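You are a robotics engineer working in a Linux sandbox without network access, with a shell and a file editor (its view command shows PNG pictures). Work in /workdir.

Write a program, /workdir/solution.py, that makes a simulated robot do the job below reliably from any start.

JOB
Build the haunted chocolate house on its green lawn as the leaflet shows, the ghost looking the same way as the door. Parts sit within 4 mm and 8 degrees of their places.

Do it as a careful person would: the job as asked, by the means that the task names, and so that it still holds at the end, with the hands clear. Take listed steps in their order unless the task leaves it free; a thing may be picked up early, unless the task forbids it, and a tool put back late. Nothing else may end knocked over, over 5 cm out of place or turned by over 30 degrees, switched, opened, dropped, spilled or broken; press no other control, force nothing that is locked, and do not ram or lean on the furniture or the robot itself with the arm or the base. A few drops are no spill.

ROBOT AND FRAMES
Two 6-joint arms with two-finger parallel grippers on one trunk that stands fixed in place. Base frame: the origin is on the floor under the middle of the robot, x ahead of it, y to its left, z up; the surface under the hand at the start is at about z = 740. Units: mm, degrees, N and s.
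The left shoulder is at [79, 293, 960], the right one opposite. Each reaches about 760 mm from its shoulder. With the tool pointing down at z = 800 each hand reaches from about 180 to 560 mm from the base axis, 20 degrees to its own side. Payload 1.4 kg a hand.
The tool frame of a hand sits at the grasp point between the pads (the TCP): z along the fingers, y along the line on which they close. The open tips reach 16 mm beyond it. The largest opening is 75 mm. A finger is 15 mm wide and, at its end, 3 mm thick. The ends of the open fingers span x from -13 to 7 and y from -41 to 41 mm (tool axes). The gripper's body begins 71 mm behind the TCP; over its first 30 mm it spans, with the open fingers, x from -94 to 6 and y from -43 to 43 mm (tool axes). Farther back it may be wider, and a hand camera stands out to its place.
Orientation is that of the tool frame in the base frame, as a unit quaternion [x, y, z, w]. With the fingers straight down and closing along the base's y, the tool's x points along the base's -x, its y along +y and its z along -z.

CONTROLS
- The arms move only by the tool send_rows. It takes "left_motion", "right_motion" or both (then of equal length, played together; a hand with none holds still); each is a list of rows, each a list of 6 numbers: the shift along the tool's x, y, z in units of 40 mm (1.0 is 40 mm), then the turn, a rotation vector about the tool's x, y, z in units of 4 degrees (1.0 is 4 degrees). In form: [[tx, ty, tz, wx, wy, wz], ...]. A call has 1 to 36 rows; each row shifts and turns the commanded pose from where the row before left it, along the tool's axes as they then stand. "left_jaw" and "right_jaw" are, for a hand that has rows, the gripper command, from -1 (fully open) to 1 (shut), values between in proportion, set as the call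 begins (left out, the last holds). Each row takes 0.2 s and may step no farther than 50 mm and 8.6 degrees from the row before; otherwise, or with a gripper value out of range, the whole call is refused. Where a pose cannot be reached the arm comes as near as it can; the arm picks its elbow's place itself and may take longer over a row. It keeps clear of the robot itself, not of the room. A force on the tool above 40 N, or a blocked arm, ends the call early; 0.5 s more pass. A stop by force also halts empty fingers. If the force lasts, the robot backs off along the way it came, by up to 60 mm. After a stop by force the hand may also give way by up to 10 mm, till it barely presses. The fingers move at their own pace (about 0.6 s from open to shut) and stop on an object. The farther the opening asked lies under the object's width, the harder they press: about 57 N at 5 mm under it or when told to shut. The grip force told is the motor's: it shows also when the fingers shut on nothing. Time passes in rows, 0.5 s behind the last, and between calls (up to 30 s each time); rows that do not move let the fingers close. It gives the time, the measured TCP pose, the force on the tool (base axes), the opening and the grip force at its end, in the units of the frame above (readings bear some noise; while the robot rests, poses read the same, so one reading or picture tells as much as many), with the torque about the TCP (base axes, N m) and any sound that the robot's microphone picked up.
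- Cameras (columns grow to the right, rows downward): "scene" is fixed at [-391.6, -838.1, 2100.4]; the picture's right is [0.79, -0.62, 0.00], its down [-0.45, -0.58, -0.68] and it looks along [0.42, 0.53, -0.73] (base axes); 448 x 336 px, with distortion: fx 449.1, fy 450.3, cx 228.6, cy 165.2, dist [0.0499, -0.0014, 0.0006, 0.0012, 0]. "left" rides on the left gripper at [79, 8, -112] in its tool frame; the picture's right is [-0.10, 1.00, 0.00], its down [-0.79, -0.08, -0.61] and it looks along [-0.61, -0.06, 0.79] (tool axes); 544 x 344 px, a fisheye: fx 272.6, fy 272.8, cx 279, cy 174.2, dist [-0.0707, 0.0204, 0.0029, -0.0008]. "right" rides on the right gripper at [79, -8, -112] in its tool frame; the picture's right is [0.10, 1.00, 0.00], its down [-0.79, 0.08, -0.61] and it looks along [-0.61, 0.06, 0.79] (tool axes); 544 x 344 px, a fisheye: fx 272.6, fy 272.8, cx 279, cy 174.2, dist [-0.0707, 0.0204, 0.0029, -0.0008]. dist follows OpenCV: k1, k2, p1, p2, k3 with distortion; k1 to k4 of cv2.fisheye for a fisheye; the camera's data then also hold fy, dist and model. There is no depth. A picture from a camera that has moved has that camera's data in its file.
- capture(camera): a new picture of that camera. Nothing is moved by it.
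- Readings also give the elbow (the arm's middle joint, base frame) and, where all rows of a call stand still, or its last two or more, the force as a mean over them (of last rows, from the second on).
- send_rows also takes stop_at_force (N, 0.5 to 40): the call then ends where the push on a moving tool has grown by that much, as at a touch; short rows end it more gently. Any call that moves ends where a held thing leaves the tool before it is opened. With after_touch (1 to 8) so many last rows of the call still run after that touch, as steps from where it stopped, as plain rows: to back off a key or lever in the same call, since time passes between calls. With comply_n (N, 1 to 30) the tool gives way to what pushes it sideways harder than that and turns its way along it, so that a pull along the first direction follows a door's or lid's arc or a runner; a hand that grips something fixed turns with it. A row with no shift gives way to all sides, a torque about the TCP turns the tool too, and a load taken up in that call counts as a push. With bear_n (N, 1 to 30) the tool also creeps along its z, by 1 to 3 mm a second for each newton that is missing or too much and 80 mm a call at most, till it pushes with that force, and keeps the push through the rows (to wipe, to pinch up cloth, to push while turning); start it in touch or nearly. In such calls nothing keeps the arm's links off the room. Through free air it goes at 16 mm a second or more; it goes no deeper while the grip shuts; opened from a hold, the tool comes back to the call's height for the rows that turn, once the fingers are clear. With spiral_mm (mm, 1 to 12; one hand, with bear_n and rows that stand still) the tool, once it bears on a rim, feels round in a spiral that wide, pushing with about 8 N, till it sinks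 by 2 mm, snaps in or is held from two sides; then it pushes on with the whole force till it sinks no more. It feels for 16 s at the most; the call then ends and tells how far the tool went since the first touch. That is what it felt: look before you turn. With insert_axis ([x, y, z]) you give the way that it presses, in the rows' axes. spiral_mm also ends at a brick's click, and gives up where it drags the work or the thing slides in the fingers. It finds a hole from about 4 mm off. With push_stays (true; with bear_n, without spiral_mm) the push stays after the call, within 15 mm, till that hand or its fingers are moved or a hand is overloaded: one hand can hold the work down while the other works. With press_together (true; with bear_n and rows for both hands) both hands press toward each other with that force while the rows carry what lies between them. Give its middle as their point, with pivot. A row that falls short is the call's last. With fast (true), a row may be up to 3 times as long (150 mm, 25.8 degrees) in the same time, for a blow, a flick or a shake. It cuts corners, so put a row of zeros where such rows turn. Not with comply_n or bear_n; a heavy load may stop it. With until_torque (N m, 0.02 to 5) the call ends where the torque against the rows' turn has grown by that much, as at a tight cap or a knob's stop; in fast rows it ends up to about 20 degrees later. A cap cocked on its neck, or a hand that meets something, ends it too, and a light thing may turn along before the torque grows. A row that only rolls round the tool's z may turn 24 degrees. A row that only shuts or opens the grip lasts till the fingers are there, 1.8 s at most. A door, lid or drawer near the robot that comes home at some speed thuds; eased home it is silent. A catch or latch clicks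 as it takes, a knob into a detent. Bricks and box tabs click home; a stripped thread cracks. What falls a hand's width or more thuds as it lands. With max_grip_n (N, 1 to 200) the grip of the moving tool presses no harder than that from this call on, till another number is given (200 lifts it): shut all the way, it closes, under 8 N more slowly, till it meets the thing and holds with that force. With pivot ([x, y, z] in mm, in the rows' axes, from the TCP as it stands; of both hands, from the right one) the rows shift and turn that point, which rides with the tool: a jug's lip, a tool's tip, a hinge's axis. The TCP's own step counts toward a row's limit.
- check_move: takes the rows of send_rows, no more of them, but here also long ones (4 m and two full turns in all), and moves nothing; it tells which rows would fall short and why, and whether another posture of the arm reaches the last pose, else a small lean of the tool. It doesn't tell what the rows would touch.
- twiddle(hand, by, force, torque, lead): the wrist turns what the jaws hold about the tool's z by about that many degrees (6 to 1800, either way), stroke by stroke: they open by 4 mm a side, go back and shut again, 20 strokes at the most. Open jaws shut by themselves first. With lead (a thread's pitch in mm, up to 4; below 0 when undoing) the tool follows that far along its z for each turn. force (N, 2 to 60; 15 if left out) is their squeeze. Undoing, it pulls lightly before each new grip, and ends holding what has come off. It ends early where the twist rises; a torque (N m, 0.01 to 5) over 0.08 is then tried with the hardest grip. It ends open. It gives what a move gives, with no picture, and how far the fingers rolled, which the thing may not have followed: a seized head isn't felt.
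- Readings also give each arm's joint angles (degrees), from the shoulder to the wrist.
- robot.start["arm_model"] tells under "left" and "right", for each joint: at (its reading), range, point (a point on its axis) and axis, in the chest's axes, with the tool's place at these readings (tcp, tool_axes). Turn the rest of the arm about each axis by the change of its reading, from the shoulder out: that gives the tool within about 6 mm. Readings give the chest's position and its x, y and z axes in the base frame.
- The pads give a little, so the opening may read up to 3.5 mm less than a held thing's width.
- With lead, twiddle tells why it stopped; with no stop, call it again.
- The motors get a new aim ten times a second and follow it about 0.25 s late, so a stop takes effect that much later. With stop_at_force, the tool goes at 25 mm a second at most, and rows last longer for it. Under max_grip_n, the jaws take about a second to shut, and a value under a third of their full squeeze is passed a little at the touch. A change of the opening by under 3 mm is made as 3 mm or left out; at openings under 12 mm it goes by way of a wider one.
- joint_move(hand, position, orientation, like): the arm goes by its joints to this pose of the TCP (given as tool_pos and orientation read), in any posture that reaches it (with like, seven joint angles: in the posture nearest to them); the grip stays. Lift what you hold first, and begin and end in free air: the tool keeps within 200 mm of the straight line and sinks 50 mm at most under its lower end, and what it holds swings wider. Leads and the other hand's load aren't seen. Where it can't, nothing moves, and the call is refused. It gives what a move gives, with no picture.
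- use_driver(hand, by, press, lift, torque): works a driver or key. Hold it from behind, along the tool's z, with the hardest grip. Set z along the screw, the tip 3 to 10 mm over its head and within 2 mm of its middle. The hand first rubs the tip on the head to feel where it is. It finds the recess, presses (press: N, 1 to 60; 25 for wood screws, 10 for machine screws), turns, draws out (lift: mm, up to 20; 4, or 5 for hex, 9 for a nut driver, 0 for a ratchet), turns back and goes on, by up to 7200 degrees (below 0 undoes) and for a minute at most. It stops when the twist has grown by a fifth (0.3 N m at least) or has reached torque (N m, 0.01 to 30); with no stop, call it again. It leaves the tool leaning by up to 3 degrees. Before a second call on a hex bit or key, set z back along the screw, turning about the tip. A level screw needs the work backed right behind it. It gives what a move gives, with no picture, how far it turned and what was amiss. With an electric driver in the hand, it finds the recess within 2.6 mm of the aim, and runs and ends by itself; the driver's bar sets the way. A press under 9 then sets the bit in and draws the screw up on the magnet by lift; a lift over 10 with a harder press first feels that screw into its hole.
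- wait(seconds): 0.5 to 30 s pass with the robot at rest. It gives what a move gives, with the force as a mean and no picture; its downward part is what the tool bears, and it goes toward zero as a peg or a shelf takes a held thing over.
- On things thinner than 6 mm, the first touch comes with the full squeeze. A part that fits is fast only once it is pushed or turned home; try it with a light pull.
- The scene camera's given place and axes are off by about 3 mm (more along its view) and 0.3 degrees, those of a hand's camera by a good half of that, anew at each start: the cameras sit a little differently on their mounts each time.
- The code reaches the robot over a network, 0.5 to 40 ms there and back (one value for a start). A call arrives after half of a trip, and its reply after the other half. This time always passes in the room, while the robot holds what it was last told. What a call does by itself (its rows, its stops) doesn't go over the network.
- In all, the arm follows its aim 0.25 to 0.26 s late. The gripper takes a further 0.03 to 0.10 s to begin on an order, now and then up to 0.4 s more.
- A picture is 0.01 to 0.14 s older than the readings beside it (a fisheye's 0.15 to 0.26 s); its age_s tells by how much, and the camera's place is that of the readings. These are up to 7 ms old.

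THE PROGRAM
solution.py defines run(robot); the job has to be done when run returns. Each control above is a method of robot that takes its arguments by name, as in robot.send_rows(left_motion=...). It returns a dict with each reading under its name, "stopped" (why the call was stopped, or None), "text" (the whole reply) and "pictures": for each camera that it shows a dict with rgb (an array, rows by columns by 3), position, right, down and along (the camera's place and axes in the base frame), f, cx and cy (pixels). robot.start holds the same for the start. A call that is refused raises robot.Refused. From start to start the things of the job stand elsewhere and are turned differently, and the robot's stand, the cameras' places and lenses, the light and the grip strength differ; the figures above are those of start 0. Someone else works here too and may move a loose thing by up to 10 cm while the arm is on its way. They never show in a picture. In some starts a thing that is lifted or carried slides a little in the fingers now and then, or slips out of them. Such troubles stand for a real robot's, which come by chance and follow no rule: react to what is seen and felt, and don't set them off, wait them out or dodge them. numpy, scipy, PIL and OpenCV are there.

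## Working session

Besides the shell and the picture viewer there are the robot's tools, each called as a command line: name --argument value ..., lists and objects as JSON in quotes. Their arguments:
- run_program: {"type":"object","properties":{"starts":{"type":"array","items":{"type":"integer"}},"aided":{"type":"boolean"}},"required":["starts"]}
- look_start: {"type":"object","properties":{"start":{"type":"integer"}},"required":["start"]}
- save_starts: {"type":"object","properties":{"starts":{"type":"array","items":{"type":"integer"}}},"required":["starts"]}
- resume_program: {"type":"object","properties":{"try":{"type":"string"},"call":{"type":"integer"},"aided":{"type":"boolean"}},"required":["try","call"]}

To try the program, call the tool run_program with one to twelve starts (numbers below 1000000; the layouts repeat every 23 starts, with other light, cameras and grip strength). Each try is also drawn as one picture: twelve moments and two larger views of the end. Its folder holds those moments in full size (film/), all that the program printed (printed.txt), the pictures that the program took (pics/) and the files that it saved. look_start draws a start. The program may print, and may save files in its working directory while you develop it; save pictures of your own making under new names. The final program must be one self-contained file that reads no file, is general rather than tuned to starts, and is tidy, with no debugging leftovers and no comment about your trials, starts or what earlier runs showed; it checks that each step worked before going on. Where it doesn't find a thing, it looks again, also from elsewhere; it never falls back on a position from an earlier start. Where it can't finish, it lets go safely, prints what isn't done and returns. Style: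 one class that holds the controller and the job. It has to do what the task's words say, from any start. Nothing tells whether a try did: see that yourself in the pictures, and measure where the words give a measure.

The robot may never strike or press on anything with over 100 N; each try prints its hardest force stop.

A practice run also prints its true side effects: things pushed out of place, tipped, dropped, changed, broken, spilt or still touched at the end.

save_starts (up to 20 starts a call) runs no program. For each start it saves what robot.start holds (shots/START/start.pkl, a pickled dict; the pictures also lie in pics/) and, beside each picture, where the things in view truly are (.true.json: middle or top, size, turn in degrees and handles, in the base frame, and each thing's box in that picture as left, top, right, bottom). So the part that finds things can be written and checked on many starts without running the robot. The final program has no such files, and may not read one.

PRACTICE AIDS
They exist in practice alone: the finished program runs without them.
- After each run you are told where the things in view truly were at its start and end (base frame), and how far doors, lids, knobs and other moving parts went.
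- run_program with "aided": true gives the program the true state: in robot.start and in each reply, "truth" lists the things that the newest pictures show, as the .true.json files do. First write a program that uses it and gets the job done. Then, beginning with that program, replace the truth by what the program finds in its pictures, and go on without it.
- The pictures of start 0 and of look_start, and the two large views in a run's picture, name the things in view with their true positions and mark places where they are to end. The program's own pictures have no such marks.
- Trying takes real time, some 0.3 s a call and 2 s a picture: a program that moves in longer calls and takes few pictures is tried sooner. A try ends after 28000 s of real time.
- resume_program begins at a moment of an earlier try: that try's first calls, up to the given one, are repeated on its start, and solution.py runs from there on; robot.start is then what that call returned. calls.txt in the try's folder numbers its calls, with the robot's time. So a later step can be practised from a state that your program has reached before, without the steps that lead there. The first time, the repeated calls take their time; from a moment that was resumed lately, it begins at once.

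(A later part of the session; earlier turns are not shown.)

```bash
cd /workdir; wc -l src/*.py; cat src/p4.py
```

```text
   232 src/dev.py
   496 src/p1.py
   716 src/p2.py
   569 src/p3.py
   654 src/p4.py
  2667 total

    # ------------------------------------------------------------ looking about

    def viewpoints(self, arm, spot, distance):
        """Postures that show a spot in the open part of an arm's picture, each with its cost, heading and lean."""
        headings, leans = (grid.ravel() for grid in np.meshgrid(np.arange(0, 360, 15.0), np.arange(-30, 46, 7.5)))
        sight = apply(arm.mount, distance * unit(np.array([0, -0.27, 1])))[0]
        joints = self.joints_for(arm, shift(*spot) @ turn(Z, headings) @ turn(Y, -leans) @ DOWN @ shift(*-sight))
        room = joint_room(joints)
        costs = 10 / room.clip(1) + length(joints - arm.joints) / 200
        return tuple(values[room > 4] for values in (joints, costs, headings, leans))

    def look_at(self, spot, distance, heading=None, lean=0.0):
        """Takes a picture of a spot, if possible looking towards this heading. Returns None if no hand gets there."""
        options = []
        for arm in self.arms.values():
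            joints, costs, headings, leans = self.viewpoints(arm, spot, distance)
            costs += np.abs(leans - lean) / 20 + 0.6 * arm.parked + 9 * bool(arm.held)
            if heading is not None:
                costs += np.abs((headings - heading + 180) % 360 - 180) / 30
            options += zip(costs, itertools.repeat(arm), joints)
        obstacles = self.obstacles()
        clear = ((arm, joints) for _, arm, joints in sorted(options, key=lambda option: option[0])
                 if self.clearance(arm, joints[None], OPEN, obstacles, self.load(arm))[0] > 26)
        for arm, joints in itertools.islice(clear, 0, 15, 7):
            if self.attempt(self.travel, arm, joints, None if arm.held else OPEN):
                return self.look(arm)
        return None

    def watch(self, arm, goal, ways):
        """Has the free arm watch from the side while this one brings its thing to a goal and leaves by these ways."""
        watcher, thing = self.arms[OTHER[arm.hand]], arm.held
        tool, spot = goal @ np.linalg.inv(thing.pose), apply(goal, thing.shape.middle)[0]
        there, *leaving = (self.body(arm, self.joints_for(arm, shift(*way) @ tool)) for way in (np.zeros(3), *ways))
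        joints, costs, _, leans = map(np.concatenate, zip(*(self.viewpoints(watcher, spot, distance)
                                                            for distance in (220, 280, 350, 440))))
        eyes = (self.tool_at(watcher, joints) @ watcher.mount)[:, :3, 3]
        marks = apply(goal, thing.shape.corners[(thing.shape.corners @ BEARINGS.T).argmax(0)])
        sights = marks + (eyes[:, None] - marks) * np.linspace(0.03, 0.75, 25)[:, None, None, None]
        worth = (distances(self.obstacles() + there, sights) > 0).all(0).mean(1)
        worth *= 0.25 + np.abs(unit(eyes - spot) @ tool[:3, 1])
        costs += np.abs(leans - 25) / 40 - 4 * np.log(worth / length(eyes - spot) + 1e-6)
        working = grown(sum(leaving, there), ARMS_APART)
        obstacles = self.obstacles() + working + self.other_arm(watcher)
        clear = (posture for posture in joints[np.argsort(costs)]
                 if self.clearance(watcher, posture[None], OPEN, obstacles)[0] > 20)
        for posture in itertools.islice(clear, 5):
            if self.route(watcher, self.posture(watcher), posture, working)[0] >= 0:
                if self.attempt(self.travel, watcher, posture, OPEN, False):
                    self.watcher, thing.doubt = watcher, 1.0
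                    return
        self.park(watcher)

    def survey(self):
        """Looks over the whole table, from other sides too while a thing is missing."""
        views = [self.make_view(arm, self.robot.start['pictures'][arm.hand]) for arm in self.arms.values()]
        for view in views:
            self.calibrate(view)
        wanted = [self.lawn, self.block, *(thing for thing in self.things if thing.kind in LOOSE)]
        for swing in (0, 50, -50):
            for x, y, heading in SURVEY:
                views.append(self.look_at((x, y, TABLE), 350, heading + swing, 15 * (x > 500)))
            views = [view for view in views if view]
            for thing in wanted:
                if thing.pose is None:
                    self.seek(thing, views)
            if all(thing.pose is not None for thing in wanted):
                break
        memory = self.remember()
        self.seek(self.leaflet, views)
        pose = self.leaflet.pose
        self.restore(memory)
        self.leaflet.pose = pose
        self.find_edge(views)

    @staticmethod
    def astray(thing):
        """Whether a thing has fallen, or the fingers keep missing it."""
        return thing.dropped is not None or thing.misses >= 2

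    def find(self, thing):
        """Looks for a thing that is not where it was: first near its last place, then all over the table."""
        last = thing.dropped if thing.dropped is not None else self.place(thing)[:2, 3] if self.known(thing) else None
        spots = [] if last is None else [(*last, heading) for heading in (0, 80, -80)]
        standing = thing.kind in TRAYS or thing.kind in LOOSE and not self.astray(thing)
        views, studied, former = [], [], (thing.parent, thing.pose)
        for x, y, heading in spots + [(x, y, heading + swing) for swing in (25, -25) for x, y, heading in SURVEY]:
            view = self.look_at((x, y, TABLE), 400 if thing is self.lawn else 330, heading)
            views = views[-2:] + [view] if view else views
            if view and (self.stays(view, thing) or standing and self.seek(thing, views)
                         or len(views) == 3 and thing.kind not in TRAYS and self.study(thing, views, studied)):
                thing.dropped, thing.missed, thing.misses = None, False, 0
                return True
        self.reset(thing, *former, spread(1, 1, 0.5, 0.5, 0.5, 1))
        thing.missed, thing.misses = False, 0
        return False

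    def stays(self, view, thing):
        """Whether a view shows a part in the slot or hole where it was last known to be."""
        if thing.parent is None or thing.misses >= 2:
            return False
        self.track(view, thing)
        return thing.support >= 0.65 and thing.shown >= 12

    def study(self, part, views, studied):
        """Looks closely at a spot where these views show a part's colours, unless it has been studied already.

        Returns whether the part was found there.
        """
        part.parent = part.pose = None
        score, pose = self.lies_shown(part, [self.clues(view) for view in views])[0]
        self.take_readings(self.reply)
        spot = apply(pose, part.shape.middle)[0]
        if score < 0.12 or any(length(spot - other) < 30 for other in studied):
            return False
        studied.append(spot)
        close = [self.look_at(spot, 170 + 1.2 * part.shape.radius, heading, 8) for heading in (-110, 0, 110)]
        close = [view for view in close if view]
        if not self.seek_fallen(part, (views + close)[-3:]):
            return False
        if self.upright(part) and part.pose[2, 3] < TABLE + 3:
            self.suppose(part, on_table(part.pose), 1.5)
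        return True

    def inspect(self, parts, view=None):
        """Measures how parts stand on the lawn, from other sides too till each has shown well and in its place.

        A part that no picture shows where it should is looked for on the table.
        """
        absences = {part.number: 0 for part in parts}
        for heading in (None, 55, -55, 0):
            if not view:
                spot = np.mean([apply(self.place(part), part.shape.middle)[0] for part in parts], 0)
                view = self.look_at(spot, 300, heading, 20)
            for part in parts if view and not self.lawn.missed else ():
                self.track(view, part)
                if part.shown >= 20:
                    absences[part.number] += 1 if part.support < 0.4 else -9
                    if part.support >= 0.55 and self.seated(part):
                        parts = [other for other in parts if other is not part]
            if not parts:
                return
            view = None
        for part in parts:
            if absences[part.number] >= 2:
                self.find(part)

    def find_face(self, ghost):
        """Looks at the ghost from several sides till its face has shown well."""
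        for swing in (0, 0, 120, -120, 60, -60, 180):
            if ghost.face.max() > 1.5:
                return
            pose = self.place(ghost)
            front = pose @ turn(Z, FACINGS[ghost.face.argmax()] if ghost.face.max() > 0.2 else swing)
            self.look_at(pose[:3, 3] + [0, 0, 35], 190, np.degrees(np.arctan2(front[1, 1], front[0, 1])), 22)
            if ghost.missed:
                raise RuntimeError('the ghost is not where it was')

    # ------------------------------------------------------------ handling

    def root(self, thing):
        return thing if thing.parent is None or self.in_hand(thing) else self.root(thing.parent)

    def nudged(self, thing):
        """Allows for a small shift of whatever a thing stands in."""
        if thing is not None:
            self.loosen(self.root(thing), spread(1, 1, 0, 0, 0, 0.5))

    def take(self, plan):
        """Goes to a thing step by step, making sure that it is still there, and grips it."""
        arm, thing, grasp, way, giver = plan.arm, plan.thing, plan.grasp, plan.way, self.holder()
        root, planned = self.root(thing), self.place(thing) @ grasp.pose

        def aim(share):
            tool = self.place(thing) @ grasp.pose
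            change = as_step(between(planned, tool))
            if root.missed or length(change[:3]) > 16 or length(change[3:]) > 8:
                raise RuntimeError(f'the {root.kind} is not where it was')
            return shift(*(share * way)) @ tool @ shift(z=grasp.sink * (share == 0))

        def failure(words):
            self.loosen(root, self.slack(root))
            for other in thing.grasps:
                other.failures += 0.7 * (other.point == grasp.point) + 0.3 * (other is grasp)
            return RuntimeError(f'the fingers {words} the {thing.kind}')

        thing.misses += 1
        thing.halts += 1
        self.travel(arm, self.joints_for(arm, aim(1)), plan.gap, alone=not giver)
        self.look(arm)
        above = ((apply(self.place(thing), thing.shape.corners) - planned[:3, 3]) @ unit(way)).max() + 23
        tolerance = 1.2 if grasp.sink else 4, (plan.gap - grasp.width) / 8, 4
        self.lead(arm, lambda: aim(np.clip(above / length(way), 0.1, 0.8)), tolerance)
        lag = self.slide(arm, aim(0), 0.3, pressing=True)
        thing.halts = 0
        if length(lag[:3]) > 5 + grasp.sink:
            raise failure('met')
        self.look(arm)
        if length(between(aim(0), self.place(arm.tool))[:3, 3]) > 6 + grasp.sink / 2:
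            raise failure('are not at')
        self.play(arm, [self.posture(arm)], 0.0, pressing=True, max_grip_n=DRAG_GRIP if thing.kind in TRAYS else GRIP)
        self.nudged(None if giver else thing.parent)
        if not -4.5 < arm.gap - grasp.width < 4:
            self.play(arm, [self.posture(arm)], plan.gap, pressing=True)
            raise failure('missed')
        thing.origin, thing.misses = None if giver else (thing.parent, thing.pose), 0
        self.hand_over(thing, arm.tool)
        arm.held, arm.grasp = thing, grasp
        if giver:
            giver.held = None
        loose = np.array([1, 0, 1, grasp.pinch, 1, thing.kind in ROUND or grasp.pinch])
        thing.pose = as_pose(as_step(thing.pose @ grasp.pose) * loose) @ np.linalg.inv(grasp.pose)
        axes, askew = adjoint(np.linalg.inv(thing.pose)), self.askew(grasp)
        doubt = spread(0.6, 0.4 * askew, 0.6, 0.6 * askew, 0.7, 0.6 * askew)
        self.renew(thing, axes * loose @ np.linalg.inv(axes), axes @ doubt @ axes.T)

    def shove(self, plan):
        """Pushes a fallen part along with the shut fingertips."""
        arm, part = plan.arm, plan.thing
        pushed = shift(*plan.push) @ self.place(part)
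        self.mind_block()
        self.travel(arm, self.joints_for(arm, shift(*plan.way) @ plan.start), 0.0)
        self.look(arm)
        self.lead(arm, lambda: shift(*0.3 * plan.way) @ plan.start, (2, 2, 1.2))
        part.dropped = apply(pushed, part.shape.middle)[0, :2]
        if length(self.slide(arm, plan.start, 0.3, pressing=True)[:3]) > 6:
            raise RuntimeError(f'the fingers met the {part.kind}')
        self.reset(part, None, pushed, spread(6, 6, 6, 6, 6, 6))
        self.slide(arm, shift(*plan.push) @ plan.start, 0.2, pressing=True)
        self.slide(arm, shift(*-6 * unit(plan.push)) @ self.place(arm.tool), 0.3, pressing=True)
        self.leave(arm)

    def pass_over(self, giver):
        """Offers the held part to the other hand, which takes it by a proper grasp. Returns whether they can meet."""
        thing = giver.held
        self.leave(giver)
        self.loosen(thing, self.slack(thing))
        self.look(giver)
        plan = self.meeting(giver, thing, self.present_grasp(giver))
        if not plan:
            return False
        self.travel(giver, plan.posture)
        self.loosen(thing, self.slack(thing))
        self.look(giver)
        plan.way = (self.place(thing) @ plan.grasp.pose)[:3, :3] @ WITHDRAWAL[-1, :3, 3]
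        try:
            self.take(plan)
        except RuntimeError:
            plan.grasp.failures += 1
            self.withdraw(plan.arm)
            raise
        self.play(giver, [self.posture(giver)], min(giver.grasp.width + 12, OPEN), pressing=True)
        self.withdraw(giver)
        self.loosen(thing, self.slack(thing) / 4)
        self.look(giver)
        self.park(giver)
        return True

    def withdraw(self, arm):
        """Draws an empty hand straight back if it is near the other one."""
        near = length(self.place(arm.tool)[:3, 3] - self.place(self.arms[OTHER[arm.hand]].tool)[:3, 3])
        if near < 90:
            self.relax(arm)
            self.slide(arm, self.place(arm.tool) @ shift(z=min(near / 2 - 85, -45)), 0.4)

    @staticmethod
    def present_grasp(arm):
        return Record(pose=np.linalg.inv(arm.held.pose), width=arm.grasp.width, spare=arm.grasp.spare)

    def check_hold(self, arm):
        """Makes sure that what a hand holds is still between its fingers. A plate may fall back into its slot."""
        thing = arm.held
        if thing and arm.gap < arm.grasp.width - min(5.5, 0.7 * arm.grasp.width):
            self.hand_over(thing, None)
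            arm.held, thing.missed = None, True
            if thing.kind not in TRAYS:
                thing.dropped = apply(thing.pose, thing.shape.middle)[0, :2]
                racked = thing.origin and thing.origin[0] is self.block
                self.reset(thing, *(thing.origin if racked else (None, None)), spread(0.5, 0.5, 0.5, 2, 1, 0.5))
            raise RuntimeError(f'the {thing.kind} slipped out')
< truncated lines 288-361 >
...= press([], WIGGLE + push * down)
                if pose[2, 3] < 2.5 and length(pose[:2, 3]) < 3.5:
                    return
                jams[choice] += 1
            else:
                aside = np.clip(aside - 0.5 * across, -1.5, 1.5)
            self.relax(arm)
            self.slide(arm, shift(z=np.clip(depth + 8 - pose[2, 3], 8, 18)) @ self.place(arm.tool), 0.15)
            self.nudged(base)
            self.look_holding(arm)
        raise RuntimeError(f'the {thing.kind} did not go in')

    def set_down(self, arm, base, seat):
        """Lowers the held thing onto the table, or the roof to just over the gables: pressed, it would slide."""
        stages = ((4, (1.5, 0.8, 2.5)), (0.8, (1.5, 1.3, 1))) if base else ((4, 3),)
        for height, tolerance in (RISE, 4), *stages:
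            self.lead(arm, lambda: shift(z=height) @ self.site(base, seat), tolerance)
        if not base:
            self.slide(arm, shift(z=-2) @ seat @ np.linalg.inv(arm.held.pose), 0.1, pressing=True)

    def let_go(self, arm, base=None, seat=None):
        thing = arm.held
        gap, _ = self.opening(arm, thing, self.place(thing), self.present_grasp(arm))
        self.attempt(self.relax, arm)
        self.attempt(self.play, arm, [self.posture(arm)], gap, True)
        if not arm.held:
            return
        self.hand_over(thing, base)
        arm.held = None
        if thing.kind in FOOT and base:
            turned = as_step(between(seat, thing.pose))[5] * (thing.kind in ROUND)
            self.reset(thing, base, seat @ turn(Z, turned), spread(0.4, 0.4, 0.8, 2, 0.7, 0.5))
        elif base:
            self.reset(thing, base, seat @ shift(y=between(seat, thing.pose)[1, 3]), spread(0.6, 1.5, 0.5, 0.4, 1, 0.4))
        elif self.upright(thing):
            self.suppose(thing, on_table(thing.pose), 3.0)
        else:
            self.loosen(thing, self.slack(thing))
        self.attempt(self.leave, arm)
        if base:
            walls = [part for part in self.family(base) if COVERS.get(part.kind) == 'roof']
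            self.inspect(walls if 'gable' in thing.kind else [thing], self.watcher and self.look(self.watcher))
        else:
            self.look(arm)

    # ------------------------------------------------------------ the job

    @staticmethod
    def alike(thing, pose):
        """All poses in which a thing looks as it does in this one."""
        step = {'door gable': 360, 'ghost': 360}.get(thing.kind, 15 if thing.kind in ROUND else 180)
        return pose @ turn(Z, np.arange(0, 360, step))

    def seats(self, part):
        """All poses on its base in which a part stands right."""
        facing = FACINGS[part.face.argmax()] if part.kind == 'ghost' else 0
        return self.alike(part, shift(*part.spot[:3]) @ turn(Z, part.spot[3] - facing))

    def goals(self, part):
        return self.place(part.base) @ self.seats(part)

    def leeway(self, part):
        """How far a part may stand off its seat. A roof that creeps along its ridge is put right at the end."""
        if part is not self.roof or self.tower.parent is not self.lawn:
            return 3.2
        return 2.4 if self.ghost.parent is self.lawn else 9.0

    def seated(self, part):
        for seat in self.seats(part) if part.parent is part.base else ():
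            miss = between(seat, part.pose)
            turned = as_step(miss)[3:] * [1, 1, part.kind not in ROUND or part.kind == 'ghost']
            moved = np.maximum(apply(miss, part.shape.middle)[0] - part.shape.middle, (-FAR, -FAR, -1))
            if length(moved) < self.leeway(part) and length(turned) < (4.5 if part is self.ghost else 5.5):
                return True
        return False

    def stands(self, thing):
        """Poses on the table with free room for a thing and the fingers."""
        headings = range(0, {'ghost': 360, 'door gable': 360}.get(thing.kind, 1 if thing.kind in ROUND else 180), 30)
        poses = np.array([shift(x, y, TABLE) @ turn(Z, heading)
                          for x in range(240, 601, 40) for y in range(-400, 481, 40) for heading in headings])
        return poses[self.table_room(thing, poses, (1, 0.7, 0.35)) > 30]

    def hand_on(self, thing, limit=np.inf):
        """Sets a part down where a hand can take it on to its place within a cost. Returns whether it did."""
        goals = self.goals(thing)
        stands, costs = self.stands(thing), [grasp.cost for grasp in thing.grasps]
        resting = self.strain(thing, stands)
        there = (resting + self.strain(thing, [self.place(thing)], costs)).min(1)
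        placing = resting + self.strain(thing, goals[:1], self.grasp_costs(thing, goals[0]))
        ranks = there + placing.reshape(len(stands), 2, -1).min(2).T
        best = sorted((rank[k], k) for rank in ranks for k in np.argsort(rank)[:6] if rank[k] < HOPELESS)
        for stand in stands[[k for _, k in best]]:
            onward = self.plan(thing, [stand], goals, 6)
            if onward and onward.cost > limit:
                break
            plan = onward and self.plan(thing, [self.place(thing)], self.alike(thing, stand))
            if plan:
                self.take(plan)
                self.put(plan.arm, None, self.alike(thing, stand))
                return True
        return False

    def put(self, arm, base, seats):
        """Puts the held thing on one of these seats; failing that upright on the table, or there as it hangs."""
        thing, seat = arm.held, self.carry(arm, base, seats)
        hanging = DOWN @ thing.pose
        low = apply(hanging, thing.shape.corners)[:, 2].min()
        for attitude in np.eye(4), shift(*-apply(hanging, thing.shape.middle)[0, :2], -low) @ hanging:
            if seat is None:
                base, stands = None, self.alike(thing, self.stands(thing)[:, None]).reshape(-1, 4, 4) @ attitude
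                rooms = joint_room(self.joints_for(arm, stands @ np.linalg.inv(thing.pose)))
                seat = self.carry(arm, None, stands[np.argsort(-rooms)[:60:2]])
        if seat is not None:
            (self.insert if base and thing.kind in FOOT else self.set_down)(arm, base, seat)
            self.let_go(arm, base, seat)
        elif not self.pass_over(arm):
            raise RuntimeError(f'there is no place for the {thing.kind}')

    def drag(self, tray, path):
        """Slides a tray along as much of a path as one hand can. Returns whether it did."""
        counts = {int(np.ceil(share * len(path))) for share in (1, 0.8, 0.6, 0.45, 0.3)}
        for count in sorted(counts - {1}, reverse=True):
            plan = self.plan(tray, path[:count - 1], path[count - 1:count], 5)
            if plan:
                arm = plan.arm
                self.take(plan)
                if tray is self.block:
                    self.mind_block()
                tools = path[:count] @ np.linalg.inv(tray.pose)
                tools[:, 2, 3] = self.place(arm.tool)[2, 3] + 1
                postures = np.vstack([self.posture(arm), self.joints_for(arm, tools[1:])])
                try:
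                    lag = self.play(arm, self.paced(arm, postures, 0.3), pressing=True)
                    if length(lag[:3]) > 5:
                        beyond = shift(*tools[-1, :3, :3] @ -lag[:3] * [1, 1, 0]) @ tools[-1]
                        self.slide(arm, beyond, 0.3, pressing=True)
                finally:
                    if arm.held:
                        self.let_go(arm)
                return True
        tray.attempts += len(path) > 1
        return False

    def shift_lawn(self, staying=-DRAG_COST):
        """Drags the lawn if the steps left are much easier elsewhere. Returns whether it did."""
        blocks = np.array([shift(-pull) @ self.block.pose for pull in (0, 50, 100)])

        def cost_at(lawns):
            rims = apply(lawns, rim(self.lawn.shape) + [0, 0, 9])
            apart = np.transpose([distances([(self.block.shape, block)], rims).min(1) for block in blocks])
            pulling = HOPELESS * (apart < [0, 12, 12]) + [0, DRAG_COST, DRAG_COST + 0.5]
            return (self.effort(lawns, blocks) + pulling).min(1)

        return self.drag(self.lawn, self.drag_path(self.lawn, cost_at, staying))

    def mind_block(self):
        """Notes where the block stands before the hands first move it."""
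        if self.block_home is None:
            self.block_home = self.place(self.block)

    def draw_block_near(self):
        """Drags the block to where the gables are within reach. Returns whether it did."""
        path = self.drag_path(self.block, lambda blocks: self.effort([self.lawn.pose], blocks)[0])
        return self.drag(self.block, path)

    def put_block_back(self):
        """Drags the block back if it stands far from where it stood. Returns whether it did."""
        def away(poses):
            return length(apply(poses, rim(self.block.shape)) - apply(self.block_home, rim(self.block.shape))).mean(-1)

        return (self.block_home is not None and away(self.block.pose) > 30
                and self.drag(self.block, self.drag_path(self.block, lambda blocks: away(blocks) / 4)))

    def fetch_early(self):
        """Brings a loose part nearer if the house would later bar the way to it. Returns whether it did."""
        memory, barred = self.remember(), None
        for part in self.parts:
            if part.parent is None and part.pose is not None and not part.attempts:
                barred = barred if self.plan(part, [part.pose], [part.pose], 6) else part
            part.parent, part.pose = part.base, self.seats(part)[0]
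        self.restore(memory)
        if barred:
            barred.attempts += 1
        return barred and self.known(barred.base) and self.hand_on(barred)

    def ease(self, part, cost):
        """Moves the block, the lawn or a part itself so that its step costs less. Returns whether it did."""
        if part.kind in LOOSE:
            eased = self.hand_on(part, cost - HANDING_ON)
        else:
            eased = (part.parent is self.block and self.draw_block_near() or self.shift_lawn()
                     or self.hand_on(part, cost - 2 * HANDING_ON))
        return eased or cost == np.inf and self.shift_lawn(HOPELESS)

    def pass_on(self, arm):
        """Goes on with a part that a hand still holds. One that the other hand keeps missing is laid back."""
        part = arm.held
        if part.misses >= 2 and part.origin:
            self.put(arm, None, [self.place(part.origin[0]) @ part.origin[1]])
        elif not (arm.grasp.pinch and self.pass_over(arm)):
            unsure = part.kind == 'ghost' and part.face.max() < 0.5
            self.put(arm, part.base, [] if unsure else self.seats(part))

    def recover(self, part, plan):
        """Picks up a fallen part, by the given plan if there is no pinch, or else pushes it into the open."""
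        plan = self.rescue(part) or plan
        if plan:
            self.take(plan)
            part.face = np.zeros(len(FACINGS))
            return
        plan = self.freeing(part)
        if not plan:
            part.misses += 1
            raise RuntimeError(f'no hand can pick up the {part.kind}')
        self.shove(plan)

    def advance(self, part):
        """Does the next move that brings a part nearer to its place."""
        arm = self.holder()
        for thing in (self.lawn,) if arm else (self.lawn, part if self.astray(part) else self.root(part)):
            if (thing.pose is None or thing.missed or self.astray(thing)) and not self.find(thing):
                part.attempts += 5
                raise RuntimeError(f'the {thing.kind} is not to be seen')
        if arm:
            return self.pass_on(arm)
        for thing in self.things:
            if thing.parent is None and thing.missed:
                self.find(thing)
        if part.parent is part.base:
            self.inspect([part])
            if self.seated(part) or part.parent is not part.base:
                return
            for cover in self.parts:
                if cover.kind == COVERS.get(part.kind) and cover.parent is cover.base:
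                    return self.hand_on(cover)
        upright, bare = self.upright(part), len(self.family(self.lawn)) == 1
        if upright and bare and (self.shift_lawn() or self.fetch_early()):
            return
        if upright and 'gable' not in part.kind and self.put_block_back():
            return
        if part.kind == 'ghost' and upright:
            self.find_face(part)
        plan = (upright or part.kind != 'ghost') and self.plan(part, [self.place(part)], self.goals(part))
        cost = plan.cost if plan else np.inf
        if not upright and cost > AWKWARD + 4:
            self.recover(part, plan)
        elif not (upright and cost > AWKWARD and self.ease(part, cost)):
            if not plan:
                raise RuntimeError(f'no hand can bring the {part.kind} to its place')
            self.take(plan)
            self.put(plan.arm, part.base, self.seats(part))

    def parts_left(self):
        return [part for part in self.parts if not self.seated(part)]

    def check_house(self):
        """Measures the finished house anew: every part, and the way that the ghost looks."""
        for part in self.parts:
            self.loosen(part, self.slack(part) / 25)
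        self.inspect(self.parts)
        if self.ghost.parent is self.lawn:
            self.ghost.face *= 0.3 / max(self.ghost.face.max(), 0.3)
            self.find_face(self.ghost)

    def attempt(self, action, *arguments):
        """Does something that may go wrong; then the hands stop pressing. Returns whether it went well."""
        try:
            action(*arguments)
            return True
        except (RuntimeError, ValueError, self.robot.Refused) as trouble:
            print('Trouble:', trouble)
        for arm in self.arms.values():
            if length(between(arm.command, self.read_tool(arm.hand))[:3, 3]) > 6 and action != self.relax:
                self.attempt(self.relax, arm)
        return False

    def clear_hands(self):
        """Sets down what the hands still hold and takes them out of the way."""
        for arm in self.arms.values():
            if arm.held:
                self.put(arm, None, [])
        for arm in sorted(self.arms.values(), key=lambda arm: arm is not self.watcher):
            self.park(arm)

    def build(self):
        self.attempt(self.survey)
        for _ in range(5):
            while self.parts_left() and self.parts_left()[0].attempts < ATTEMPTS:
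                part = self.parts_left()[0]
                part.attempts += 1
                self.attempt(self.advance, part)
            if self.parts_left() or self.attempt(self.check_house) and not self.parts_left():
                break
        any(self.attempt(self.clear_hands) for _ in range(3))
        if self.parts_left():
            print('Not done:', ', '.join(part.kind for part in self.parts_left()))


def run(robot):
    Builder(robot).build()
```

```bash
cd /workdir; sed -n 286,364p src/p4.py; awk -F'[][ ]+' '$2>=430 && $2<=470' runs/037_start87/log.txt | cut -c1-260
```

```text
        watched = bool(self.watcher and self.look(self.watcher)) and thing.shown >= 20 and thing.support > 0.5
        self.look(arm, trusting=watched and not self.lawn.missed)
        self.check_hold(arm)

    def carry(self, arm, base, seats):
        """Brings the held thing over the best of its seats on a base (None: the table). Returns that seat."""
        thing = arm.held
        self.leave(arm)
        grasp = self.present_grasp(arm)
        berths = [(self.berth(arm, thing, self.place(base) @ seat, grasp, True), seat) for seat in seats]
        berth, seat = min((pair for pair in berths if pair[0]), key=lambda pair: pair[0].cost, default=(None, None))
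        if not berth:
            return None
        over = shift(*berth.loaded) @ shift(z=RISE) @ self.place(base) @ seat
        self.travel(arm, self.joints_for(arm, over @ grasp.pose))
        if base:
            self.watch(arm, self.place(base) @ seat, [berth.empty])
        self.look_holding(arm)
        return seat

    def site(self, base, seat):
        """The pose of a seat in the room, as long as its base shows where it should."""
        if base and self.root(base).missed:
            raise RuntimeError('the lawn is not where it was')
        return self.place(base) @ seat

    def insert(self, arm, base, seat):
        """Dips one end of the tab or peg into its hole, leads it to the hole's side, rights it and lets it down."""
        thing = arm.held
        (choices, steep), depth = foot_ends(thing.kind, np.linalg.inv(thing.pose)), FOOT[thing.kind][1]

        def ends(end, steps):
            """Poses of the foot's low end for steps: along and across the hole, height over its rim, lean."""
            return np.array([self.site(base, seat) @ end @ shift(along, across, depth + height) @ turn(Y, tilt)
                             for along, across, height, tilt in steps])

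        def postures(end, steps):
            return self.joints_for(arm, ends(end, steps) @ np.linalg.inv(thing.pose @ end))

        def press(steps, home=()):
            """Goes through steps of the low end, then of the whole part from its seat. Returns its pose from there."""
            poses = [self.site(base, seat) @ as_pose(step) @ np.linalg.inv(thing.pose) for step in home]
            rows = [*(postures(end, steps) if steps else ()), *(self.joints_for(arm, pose) for pose in poses)]
            self.play(arm, rows + rows[-1:], pressing=True)
            self.nudged(base)
            self.look_holding(arm)
            return between(self.site(base, seat), self.place(thing))

        down, aside, jams = np.array([0, 0, -1, 0, 0, 0]), 0.0, np.zeros(2)
        for _ in range(5):
            rooms = self.dip_room(arm, thing, self.site(base, seat), self.present_grasp(arm))
            if rooms.max() < -1:
                break
            choice = np.argmax(rooms.clip(max=6) + rooms / 100 - jams)
            end, lean = choices[choice], steep
            if thing.rightings >= 2:  # righting it a little before the dip takes up the wrist's play
                self.slide(arm, ends(end, [(-7, 0, 9, steep)])[0] @ np.linalg.inv(thing.pose @ end), 0.4)
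                lean = 0.65 * steep
            self.lead(arm, lambda: ends(end, [(-2.5, aside, 4, lean)])[0], (1.5, 0.8, 1.8), end)
            pose = press([(-2.5, aside + wag, height, lean) for wag, height in DIP_STEPS])
            _, across, height = between(end, pose @ end)[:3, 3] - [0, 0, depth]
            if height < -2:
                thing.rightings += 1
                pose = press([(along, aside, -4, lean) for along in (-1, 0.5, 2, 3)]
                             + [(3, aside, -4, tilt) for tilt in np.linspace(lean, 0, 5)[1:]]
                             + [(2, aside, -6, 0), (1, aside, -8, 0)], [0 * down, 3 * down])
                for push, lowest, highest in ((4, 0.8, depth), (7, 1.5, depth - 3), (10, 1.8, depth - 3)):
                    if lowest < pose[2, 3] < highest:
                        pose = press([], WIGGLE + push * down)
                if pose[2, 3] < 2.5 and length(pose[:2, 3]) < 3.5:
                    return
                jams[choice] += 1
            else:
                aside = np.clip(aside - 0.5 * across, -1.5, 1.5)
            self.relax(arm)
            self.slide(arm, shift(z=np.clip(depth + 8 - pose[2, 3], 8, 18)) @ self.place(arm.tool), 0.15)
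            self.nudged(base)
            self.look_holding(arm)
        raise RuntimeError(f'the {thing.kind} did not go in')
[430 552.2]   play l 1 gap 29.0 lag [-0.2 -0.3 -0.7] [ 0.   0.1 -0.2] F [-0.5, -0.8, -0.1] 
[431 554.3]   play l 8 gap 29.0 lag [ 0.6 -0.3 -3.4] [ 0.1  0.1 -0.3] F [1.0, 0.4, -0.5] 
[432 557.3]   play l 12 gap 29.0 lag [0.1 0.7 1.4] [-0.1 -0.   0.1] F [-0.9, -0.2, 0.9] 
[433 562.4]   play r 23 gap 74.9 lag [-0.8  0.1  1.2] [-0.1  0.3 -0.1] F [0.0, -0.9, -0.4] 
[433 562.4]   watch from 440 side 0.72 up 0.61 8.4s
[435 563.4]   look r lawn:96/165 tomb:100/14 side:75/4 door:100/5 roof:83/64 towe:93/15 spir:100/12 3.7s
[435 563.4]     in hand [-0.6 -0.  -1.6 -0.   0.1  0. ]
[436 563.4]   look l lawn:96/273 tomb:100/22 roof:79/43 towe:30/10 2.7s
[436 563.4]     in hand [-0.6  0.  -1.6 -0.1 -0.1  0. ]
[436 563.4] INSERT tombstone
[437 566.0]   play l 8 gap 29.0 lag [ 1.2 -0.5  0.5] [0.3 0.  0.3] F [-1.0, -0.4, -0.3] 
[439 567.0]   look r lawn:96/162 tomb:86/14 side:100/4 door:100/5 roof:79/58 towe:93/15 spir:100/12 4.9s
[439 567.0]     in hand [-0.6  0.  -1.6 -0.1 -0.1  0. ] to seat [-0.8 -0.6 17.2 -0.1 10.8 -0.2]
[440 567.0]   look l lawn:93/259 tomb:83/24 roof:55/114 towe:36/11 2.7s
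[440 567.0]     in hand [-0.8 -0.1 -1.9 -0.1  0.3 -0.1] to seat [ 0.4  0.1 17.2 -0.4 10.4 -0. ]
[441 568.6]   play l 2 gap 29.0 lag [-0.1 -0.1  0.4] [-0.1  0.2 -0.3] F [-0.3, 0.2, 0.2] 
[443 569.6]   look r lawn:96/161 tomb:93/14 side:80/5 door:100/5 roof:79/58 towe:93/15 spir:100/12 4.5s
[443 569.6]     in hand [-0.8 -0.1 -1.9 -0.1  0.3 -0.1] to seat [-2.5 -0.3 17.  -0.1 11.4  0.2]
[444 569.6]   look l lawn:93/262 tomb:70/23 roof:61/116 towe:36/11 2.9s
[444 569.6]     in hand [-0.7 -0.1 -2.  -0.1  0.3 -0.1] to seat [-2.7 -0.1 17.  -0.2 11.3  0.3]
[445 573.5]   play l 13 gap 29.0 lag [-1.1 -0.6  1. ] [-0.2  0.2 -0.4] F [-0.7, 0.0, 0.4] 
[447 574.5]   look r lawn:98/161 tomb:100/14 side:80/5 door:100/5 roof:79/57 towe:87/15 spir:100/12 4.5s
[447 574.5]     in hand [-0.7 -0.1 -2.  -0.1  0.3 -0.1] to seat [-3.5 -0.9  9.6 -0.2 11.6  0.2]
[448 574.5]   look l lawn:95/240 tomb:82/17 roof:54/117 towe:40/10 3.3s
[448 574.5]     in hand [-14.3  -4.8  13.9  -0.2  -5.6   0. ] to seat [ -2.8   8.3 -10.7   5.7  11.6  -0.5]
[449 578.5]   play l 13 gap 29.0 lag [-0.5 -0.4  0.4] [-0.1 -0.1 -0.4] F [-0.8, -0.8, -0.3] 
[451 579.5]   look r lawn:96/158 tomb:100/14 side:80/5 door:100/5 roof:78/60 towe:87/15 spir:100/12 3.9s
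[451 579.5]     in hand [-14.3  -4.8  13.9  -0.2  -5.6   0. ] to seat [-1.1 -0.2 -2.5  0.2  0.6  0.3]
[452 579.5]   look l lawn:95/295 tomb:76/21 roof:66/56 towe:27/15 3.1s
[452 579.5]     in hand [-14.6  -4.8  14.3  -0.2  -5.6   0.1] to seat [-1.8 -1.9 -3.   0.2  0.5  0.1]
[453 580.8]   play l 1 gap 29.0 lag [-1.2 -0.  -0.9] [-0.1  0.1 -0.1] F [0.0, 0.0, 0.8] 
[454 581.7]   play l 1 gap 53.9 lag [-0.3 -0.4  0.1] [ 0. -0.  0.] F [0.2, -0.4, 1.2] 
[455 583.4]   play l 6 gap 53.9 lag [-1.5 -0.6 -1.5] [-0.1  0.2 -0.2] F [0.1, 0.1, -0.1] 
[457 584.5]   look r lawn:97/166 tomb:100/14 side:80/5 door:100/5 roof:79/63 towe:79/14 spir:100/12 3.2s
[458 589.9]   play r 23 gap 74.9 lag [ 1.4  1.2 -1.9] [-0.1 -0.1  0.2] F [-0.4, -0.8, 0.2] 
[459 594.0]   play l 18 gap 74.9 lag [0.4 0.1 0.6] [-0.1  0.2 -0.1] F [0.3, 0.4, -0.2] 
[461 595.0]   look l lawn:98/198 tomb:83/12 roof:81/134 spir:71/21 3.8s
[462 599.7]   play l 19 gap 74.9 lag [ 0.3 -0.7 -0.1] [-0.1  0.2 -0.3] F [-0.9, -1.0, -0.7] 
[464 600.7]   look l lawn:86/256 tomb:0/19 door:75/53 roof:88/86 towe:54/26 spir:97/29 4.2s
[465 604.2]   play l 12 gap 74.9 lag [-0.8 -0.2  0.3] [0.1 0.1 0.4] F [1.2, -0.8, 0.6] 
[467 605.2]   look l lawn:99/101 tomb:50/30 tomb:100/28 side:76/34 door:50/4 roof:74/81 towe:80/10 spir:96/53 3.7s
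[467 605.2]   inspected tomb:48/31
[467 605.2] PLACED tombstone [ 0.3  0.2  1.   2.5  0.3 -0.1] True
[467 605.2]    truth tombstone [-46.3 -50.   38. ] -179.0 [756.0, 800.0]
[467 605.2] TAKE tombstone left lean 16 [ 0.  0. 36.] w 30 gap 54.0    cost 8.4
[468 609.2]   play l 10 gap 54.2 lag [-1.2 -0.9  1.4] [-0.  -0.4 -0. ] F [-0.5, -0.3, 0.7] 
[470 610.2]   look l lawn:62/185 tomb:17/24 tomb:94/32 side:100/1 door:80/64 roof:94/67 towe:0/5 3.8s
```

```bash
cd /workdir; sed -n 1,235p src/p3.py
```

```text
    def look(self, arm, trusting=False):
        """Takes a picture at rest and follows every thing that it should show.

        A trusting look refines what another has just made sure of.
        """
        if not self.resting:
            self.take_readings(self.robot.wait(seconds=0.5))
            self.resting = True
        view = self.make_view(arm, self.robot.capture(camera=arm.hand)['pictures'][arm.hand])
        if self.roof.parent is self.lawn:
            self.loosen(self.roof, spread(*CREEP))
        for thing in self.things:
            if thing is not self.leaflet and self.known(thing) and (thing.parent is None or self.in_hand(thing)):
                self.try_fit(view, thing, 0.45) if trusting else self.track(view, thing)
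        for part in self.family(self.lawn)[1:] if self.known(self.lawn) and not self.lawn.missed else ():
            if part.shown >= 25 and part.support < 0.35:
                self.track(view, part)
        return view

    def holder(self):
        return next((arm for arm in self.arms.values() if arm.held), None)

    def upright(self, thing):
        return self.place(thing)[2, 2] > 0.98

    def in_hand(self, thing):
        return any(thing is arm.held for arm in self.arms.values())

    def track(self, view, thing):
        """Fits a thing where it was, by colours or by edges alone, or where it has slid if that is clearly better.

        How a thing sits between the fingers is left open only to a good view from the other hand.
        """
        if self.in_hand(thing) and thing is not view.arm.held and len(self.outline(view, [thing]).owner) >= 20:
            self.loosen(thing, self.slack(thing) * thing.doubt)
            thing.doubt = 0.03
        before, family, support, enough = self.remember(), self.family(thing), None, 0.0
        for by_colour, slid, sunk in (True, False, 0), (False, False, 0), *((True, True, z) for z in (0, 12, 24)):
            if sunk and (support >= 0.6 or not self.in_hand(thing)):
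                break
            self.restore(before)
            if slid:
                enough = max(0.8 if sunk or thing is view.arm.held else 0.6, support + 0.12)
                thing.pose = thing.pose @ shift(*-sunk * self.place(thing)[2, :3])
                self.loosen(thing, self.slack(thing))
                self.loosen(view.arm.tool, spread(*JOLT) * (thing is self.lawn and bool(self.holder())))
            share = self.fit(view, family, by_colour)
            if share >= enough:
                support, enough, best = share, share + 0.05, self.remember()
                seen = [(member.support, member.shown) for member in family]
            if support >= 0.85 or not any(shown for _, shown in seen):
                break
        self.restore(best if support >= 0.45 else before)
        for member, values in zip(family, seen):
            member.support, member.shown = values
        if thing is self.lawn and thing.shown > 60:
            thing.missed = thing.support < 0.45
        elif support >= 0.45 or thing is not self.lawn and sum(member.shown for member in family) > 25:
            thing.missed = support < 0.45
        for member in family:
            if member.kind == 'ghost' and member.support >= 0.45 and support >= 0.45:
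                self.read_face(view, member)

    def slack(self, thing):
        """How a thing may have slid or leaned: on the table, between the fingers or in its place."""
        if thing.parent is None:
            axes = np.kron(np.eye(2), thing.pose[:3, :3].T)
            sizes = (0, 0, 0, 4 * (thing.kind not in ROUND)) if self.upright(thing) else (1.5, 3, 3, 4)
            return axes @ spread(6, 6, *sizes) @ axes.T
        if self.in_hand(thing):
            axes, grasp = adjoint(np.linalg.inv(thing.pose)), self.holder().grasp
            askew = 0.3 * self.askew(grasp)
            tilt = askew + 2 * grasp.pinch
            return axes @ spread(1.5, askew, 1.5, tilt, 4, tilt) @ axes.T + spread(0, 0, 4, 0, 0, 0)
        return spread(2, 5, 2, 2, 3, 2) if thing.kind == 'roof' else spread(1, 1, 3, 3, 3, 0.3)

    @staticmethod
    def askew(grasp):
        """How far a thing may sit askew between the pads, from 0 to 1; a plate lies flat on them."""
        return 0.3 if grasp.width < 10 and not grasp.pinch else 1.0

    # ------------------------------------------------------------ planning

    def joints_for(self, arm, tools):
        """The joint readings at which the tool truly has these poses."""
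        nominal = np.linalg.inv(arm.base.pose) @ tools @ np.linalg.inv(arm.flange.pose @ arm.tool.pose)
        return arm_joints(arm.hand, nominal) - arm.offsets

    def tool_at(self, arm, joints):
        return arm.base.pose @ arm_frames(arm.hand, joints + arm.offsets)[-1] @ arm.flange.pose @ arm.tool.pose

    def obstacles(self, *without):
        """All that stands about, as models with their poses."""
        left_out = {member.number for thing in (*without, *(arm.held for arm in self.arms.values())) if thing
                    for member in self.family(thing)}
        found = [(LEAFLET_SPACE if thing is self.leaflet else thing.shape, self.place(thing))
                 for thing in self.things if self.known(thing) and thing.number not in left_out]
        if self.leaflet.pose is None:
            found.append((UNSEEN_LEAFLET, np.eye(4)))
        if self.lawn.pose is None or self.block.pose is None:
            found.append((UNSEEN_SPACE, shift(z=50 * (self.lawn.pose is None and len(self.family(self.lawn)) > 3))))
        return found + [(ROBOT_TRUNK, np.eye(4)), (BACK_CORNERS, shift(self.edge))]

    def table_room(self, thing, poses, shares=(1,)):
        """The room about a thing's foot at these poses on the table, to what else stands there and to its edge."""
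        (near, far), (right, left) = WORK_AREA
        heights = TABLE + 3, TABLE + 16
        grid = np.stack(np.meshgrid(np.arange(near, far, 4.0), np.arange(right, left, 4.0), heights), -1)
        room = distances(self.obstacles(thing) + [(DROP, shift(self.edge - 9))], grid).min(-1)
        points = apply(poses, np.vstack([rim(thing.shape) * share for share in shares]))
        return sample(np.pad(room, 1, constant_values=-FAR), (points[..., :2] - (near, right)) / 4 + 1).min(-1)

    def bulk(self, thing, pose):
        """A thing at a pose as obstacles to the fingers; they may reach into a tray's holes."""
        return [(member.shape, pose @ between(self.place(thing), self.place(member)))
                for member in self.family(thing) if member.kind not in TRAYS]

    @staticmethod
    def load(arm):
        """Points on what a hand holds, in the tool frame."""
        return apply(arm.held.pose, SKINS[arm.held.kind]) if arm.held else NO_LOAD

    def clearance(self, arm, joints, gap, obstacles, load=NO_LOAD):
        """The room left about the arm and its load in each of these postures."""
        frames = arm.base.pose @ np.array(arm_frames(arm.hand, joints + arm.offsets))
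        elbow, bend, wrist = frames[2:5, :, :3, 3]
        links = np.stack([(elbow + bend) / 2, (elbow + 3 * bend) / 4, bend, wrist, wrist + 40 * frames[4, :, :3, 0]], 1)
        room = np.minimum(distances(obstacles, links), links[..., 2] - TABLE).min(1) - 42
        return np.minimum(room, hand_room(self.tool_at(arm, joints), gap, obstacles, load))

    def way_out(self, arm, tool, gap, obstacles, load=NO_LOAD, upright=False):
        """The best straight way from a pose into free air, as its cost and its shift; None if there is none."""
        up, back = np.array([0, 0, 1.0]), -tool[:3, 2]
        aside = np.vstack([0.2 * AROUND[::3], 0.6 * AROUND])
        headings = unit(np.vstack([up, back, up + back, up + aside] if not upright else [up]))
        poses = np.tile(tool, (len(headings), len(WAY_STEPS), 1, 1))
        poses[..., :3, 3] += headings[:, None] * WAY_STEPS[:, None]
        joints = self.joints_for(arm, poses)
        margins = np.minimum.accumulate(joint_room(joints), axis=1)
        reached = margins > 1
        if not reached.any():
            return None
        clear = np.full(reached.shape, -FAR)
        clear[reached] = self.clearance(arm, joints[reached], gap, obstacles, load)
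        ways = []
        for heading, room, margin, postures in zip(headings, clear, margins, joints):
            safe = np.minimum.accumulate(room) > min(room[0], 3) - 0.4
            for k in np.flatnonzero(safe & (room >= FREE_AIR) & (WAY_STEPS >= 35)):
                cost = (6 / (room[1:k + 1].clip(0, 12) + 1)).sum() / 5 + 1 - heading[2] + abs(WAY_STEPS[k] - 65) / 150
                ways.append((cost + 5 / margin[k] - 5 / margin[0], heading * WAY_STEPS[k], postures[k]))
        for cost, way, posture in sorted(ways, key=lambda way: way[0])[:25]:
            if self.in_free_air(arm, posture, gap, obstacles, load):
                return cost, way
        return None

    def in_free_air(self, arm, posture, gap, obstacles, load):
        """Whether the shoulder can lift the hand clear of everything from here."""
        lifted = posture - np.outer([0, 2, 4, 7, 10, 14, 19], [0, 1, 0, 0, 0, 0])
        return self.clearance(arm, lifted, gap, obstacles, load).min() >= FREE_AIR - 2

    def opening(self, arm, thing, pose, grasp):
        """The opening that leaves the fingers most room about a thing at this pose, and that room."""
        joints, others = self.joints_for(arm, pose @ grasp.pose)[None], self.obstacles(thing)
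        own = self.bulk(thing, pose)
        gaps = np.unique(np.minimum(grasp.width + np.minimum([24, 16, 10, 6], grasp.spare), OPEN))
        rooms = [min(self.clearance(arm, joints, gap, others)[0] - 1.5, self.clearance(arm, joints, gap, own)[0] + 0.5,
                     (gap - grasp.width) / 2) + gap / 100 for gap in gaps]
        if self.clearance(arm, joints, grasp.width, others)[0] < 2.5:
            return gaps[-1], 0.0
        return gaps[np.argmax(rooms)], max(rooms)

    def dip_room(self, arm, thing, pose, grasp):
        """For either end of a part's foot, the room left to the hand and its joints as that end dips into the hole."""
        ends, lean = foot_ends(thing.kind, grasp.pose)
        dips = np.array([shift(z=z) @ pose @ ends @ shift(x) @ turn(Y, lean) for x, z in ((-2, 13), (2, 6))])
        tools = (dips @ np.linalg.inv(ends) @ grasp.pose).reshape(4, 4, 4)
        joints, others = self.joints_for(arm, tools), self.obstacles(thing)
        room = np.minimum(hand_room(tools, grasp.width, [entry for entry in others if entry[0] is not self.lawn.shape]),
                          self.clearance(arm, joints, grasp.width, others) + 5)
        return np.minimum(room, 2 * joint_room(joints) + 3).reshape(2, 2).min(0)

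    def berth(self, arm, thing, pose, grasp, placing):
        """How a hand comes to a thing at this pose and leaves, empty and loaded; None if it can't."""
        tool = pose @ grasp.pose
        joint_margin = joint_room(self.joints_for(arm, tool))
        if not joint_margin > 2:
            return None
        gap, room = self.opening(arm, thing, pose, grasp)
        if room < 1.5:
            return None
        inserting = placing and thing.kind in FOOT and pose[2, 3] > TABLE + 3
        dipping = self.dip_room(arm, thing, pose, grasp).max() if inserting else FAR
        if dipping < 2.5:
            return None
        others, dragged = self.obstacles(thing), thing.kind in TRAYS
        empty = self.way_out(arm, tool, gap, others + self.bulk(thing, pose), upright=dragged)
        loaded = empty if dragged else empty and self.way_out(arm, shift(z=RISE) @ tool, grasp.width, others,
                                                              apply(np.linalg.inv(grasp.pose), SKINS[thing.kind]))
        if not loaded:
            return None
        sight = np.linspace((tool @ arm.mount)[:3, 3], tool[:3, 3] - [0, 0, 0 if dragged else 15], 40)[:-4]
        hidden = distances(others, sight).min() < 0
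        eaves = hand_room(tool, gap, [entry for entry in others if entry[0] is MODELS['roof']], floor=False)
        crowding = 20 / np.clip(min(eaves, dipping), 2, 14)
        return Record(gap=gap, empty=empty[1], loaded=loaded[1],
                      cost=3 / room + 8 / joint_margin + empty[0] + loaded[0] + 2 * hidden + crowding)

    def plan(self, thing, path, goals, margin=3.0):
        """The best hand and grasp to take a thing along a path and on to one of the goals; None if there is none."""
        grasps, poses, options = thing.grasps, self.grasp_poses(thing), []
        for arm in self.arms.values():
            tools = np.array([*path, *goals])[:, None] @ poses
            rooms = np.minimum(*(joint_room(self.joints_for(arm, shift(z=z) @ tools)) for z in (0, 2 * RISE)))
            first, last = rooms[:len(path)].min(0), rooms[len(path):]
            for goal, k in zip(*np.nonzero(np.minimum(first, last) > margin)):
                cost = grasps[k].cost + grasps[k].failures + 0.3 * arm.parked + 12 * thing.halts / first[k]
                options.append((cost + 8 / first[k] + 8 / last[goal, k], cost, arm.hand, k, goal))
        berths, plans, tried = {}, [], set()
        for _, cost, hand, k, goal in sorted(options):
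            arm, ends = self.arms[hand], []
            if len(plans) >= 14 or len(berths) > 400 or plans and len(berths) > 160:
                break
            if (hand, k) in tried:
                continue
            for end, placing in ((goals[goal], True), (path[0], False)):
                key = hand, placing, np.round(end @ poses[k], 1).tobytes()
                if key not in berths:
                    berths[key] = self.berth(arm, thing, end, grasps[k], placing)
                if not berths[key]:
                    break
                ends.append(berths[key])
            else:
                tried.add((hand, k))
                postures = self.joints_for(arm, path @ poses[k])
```

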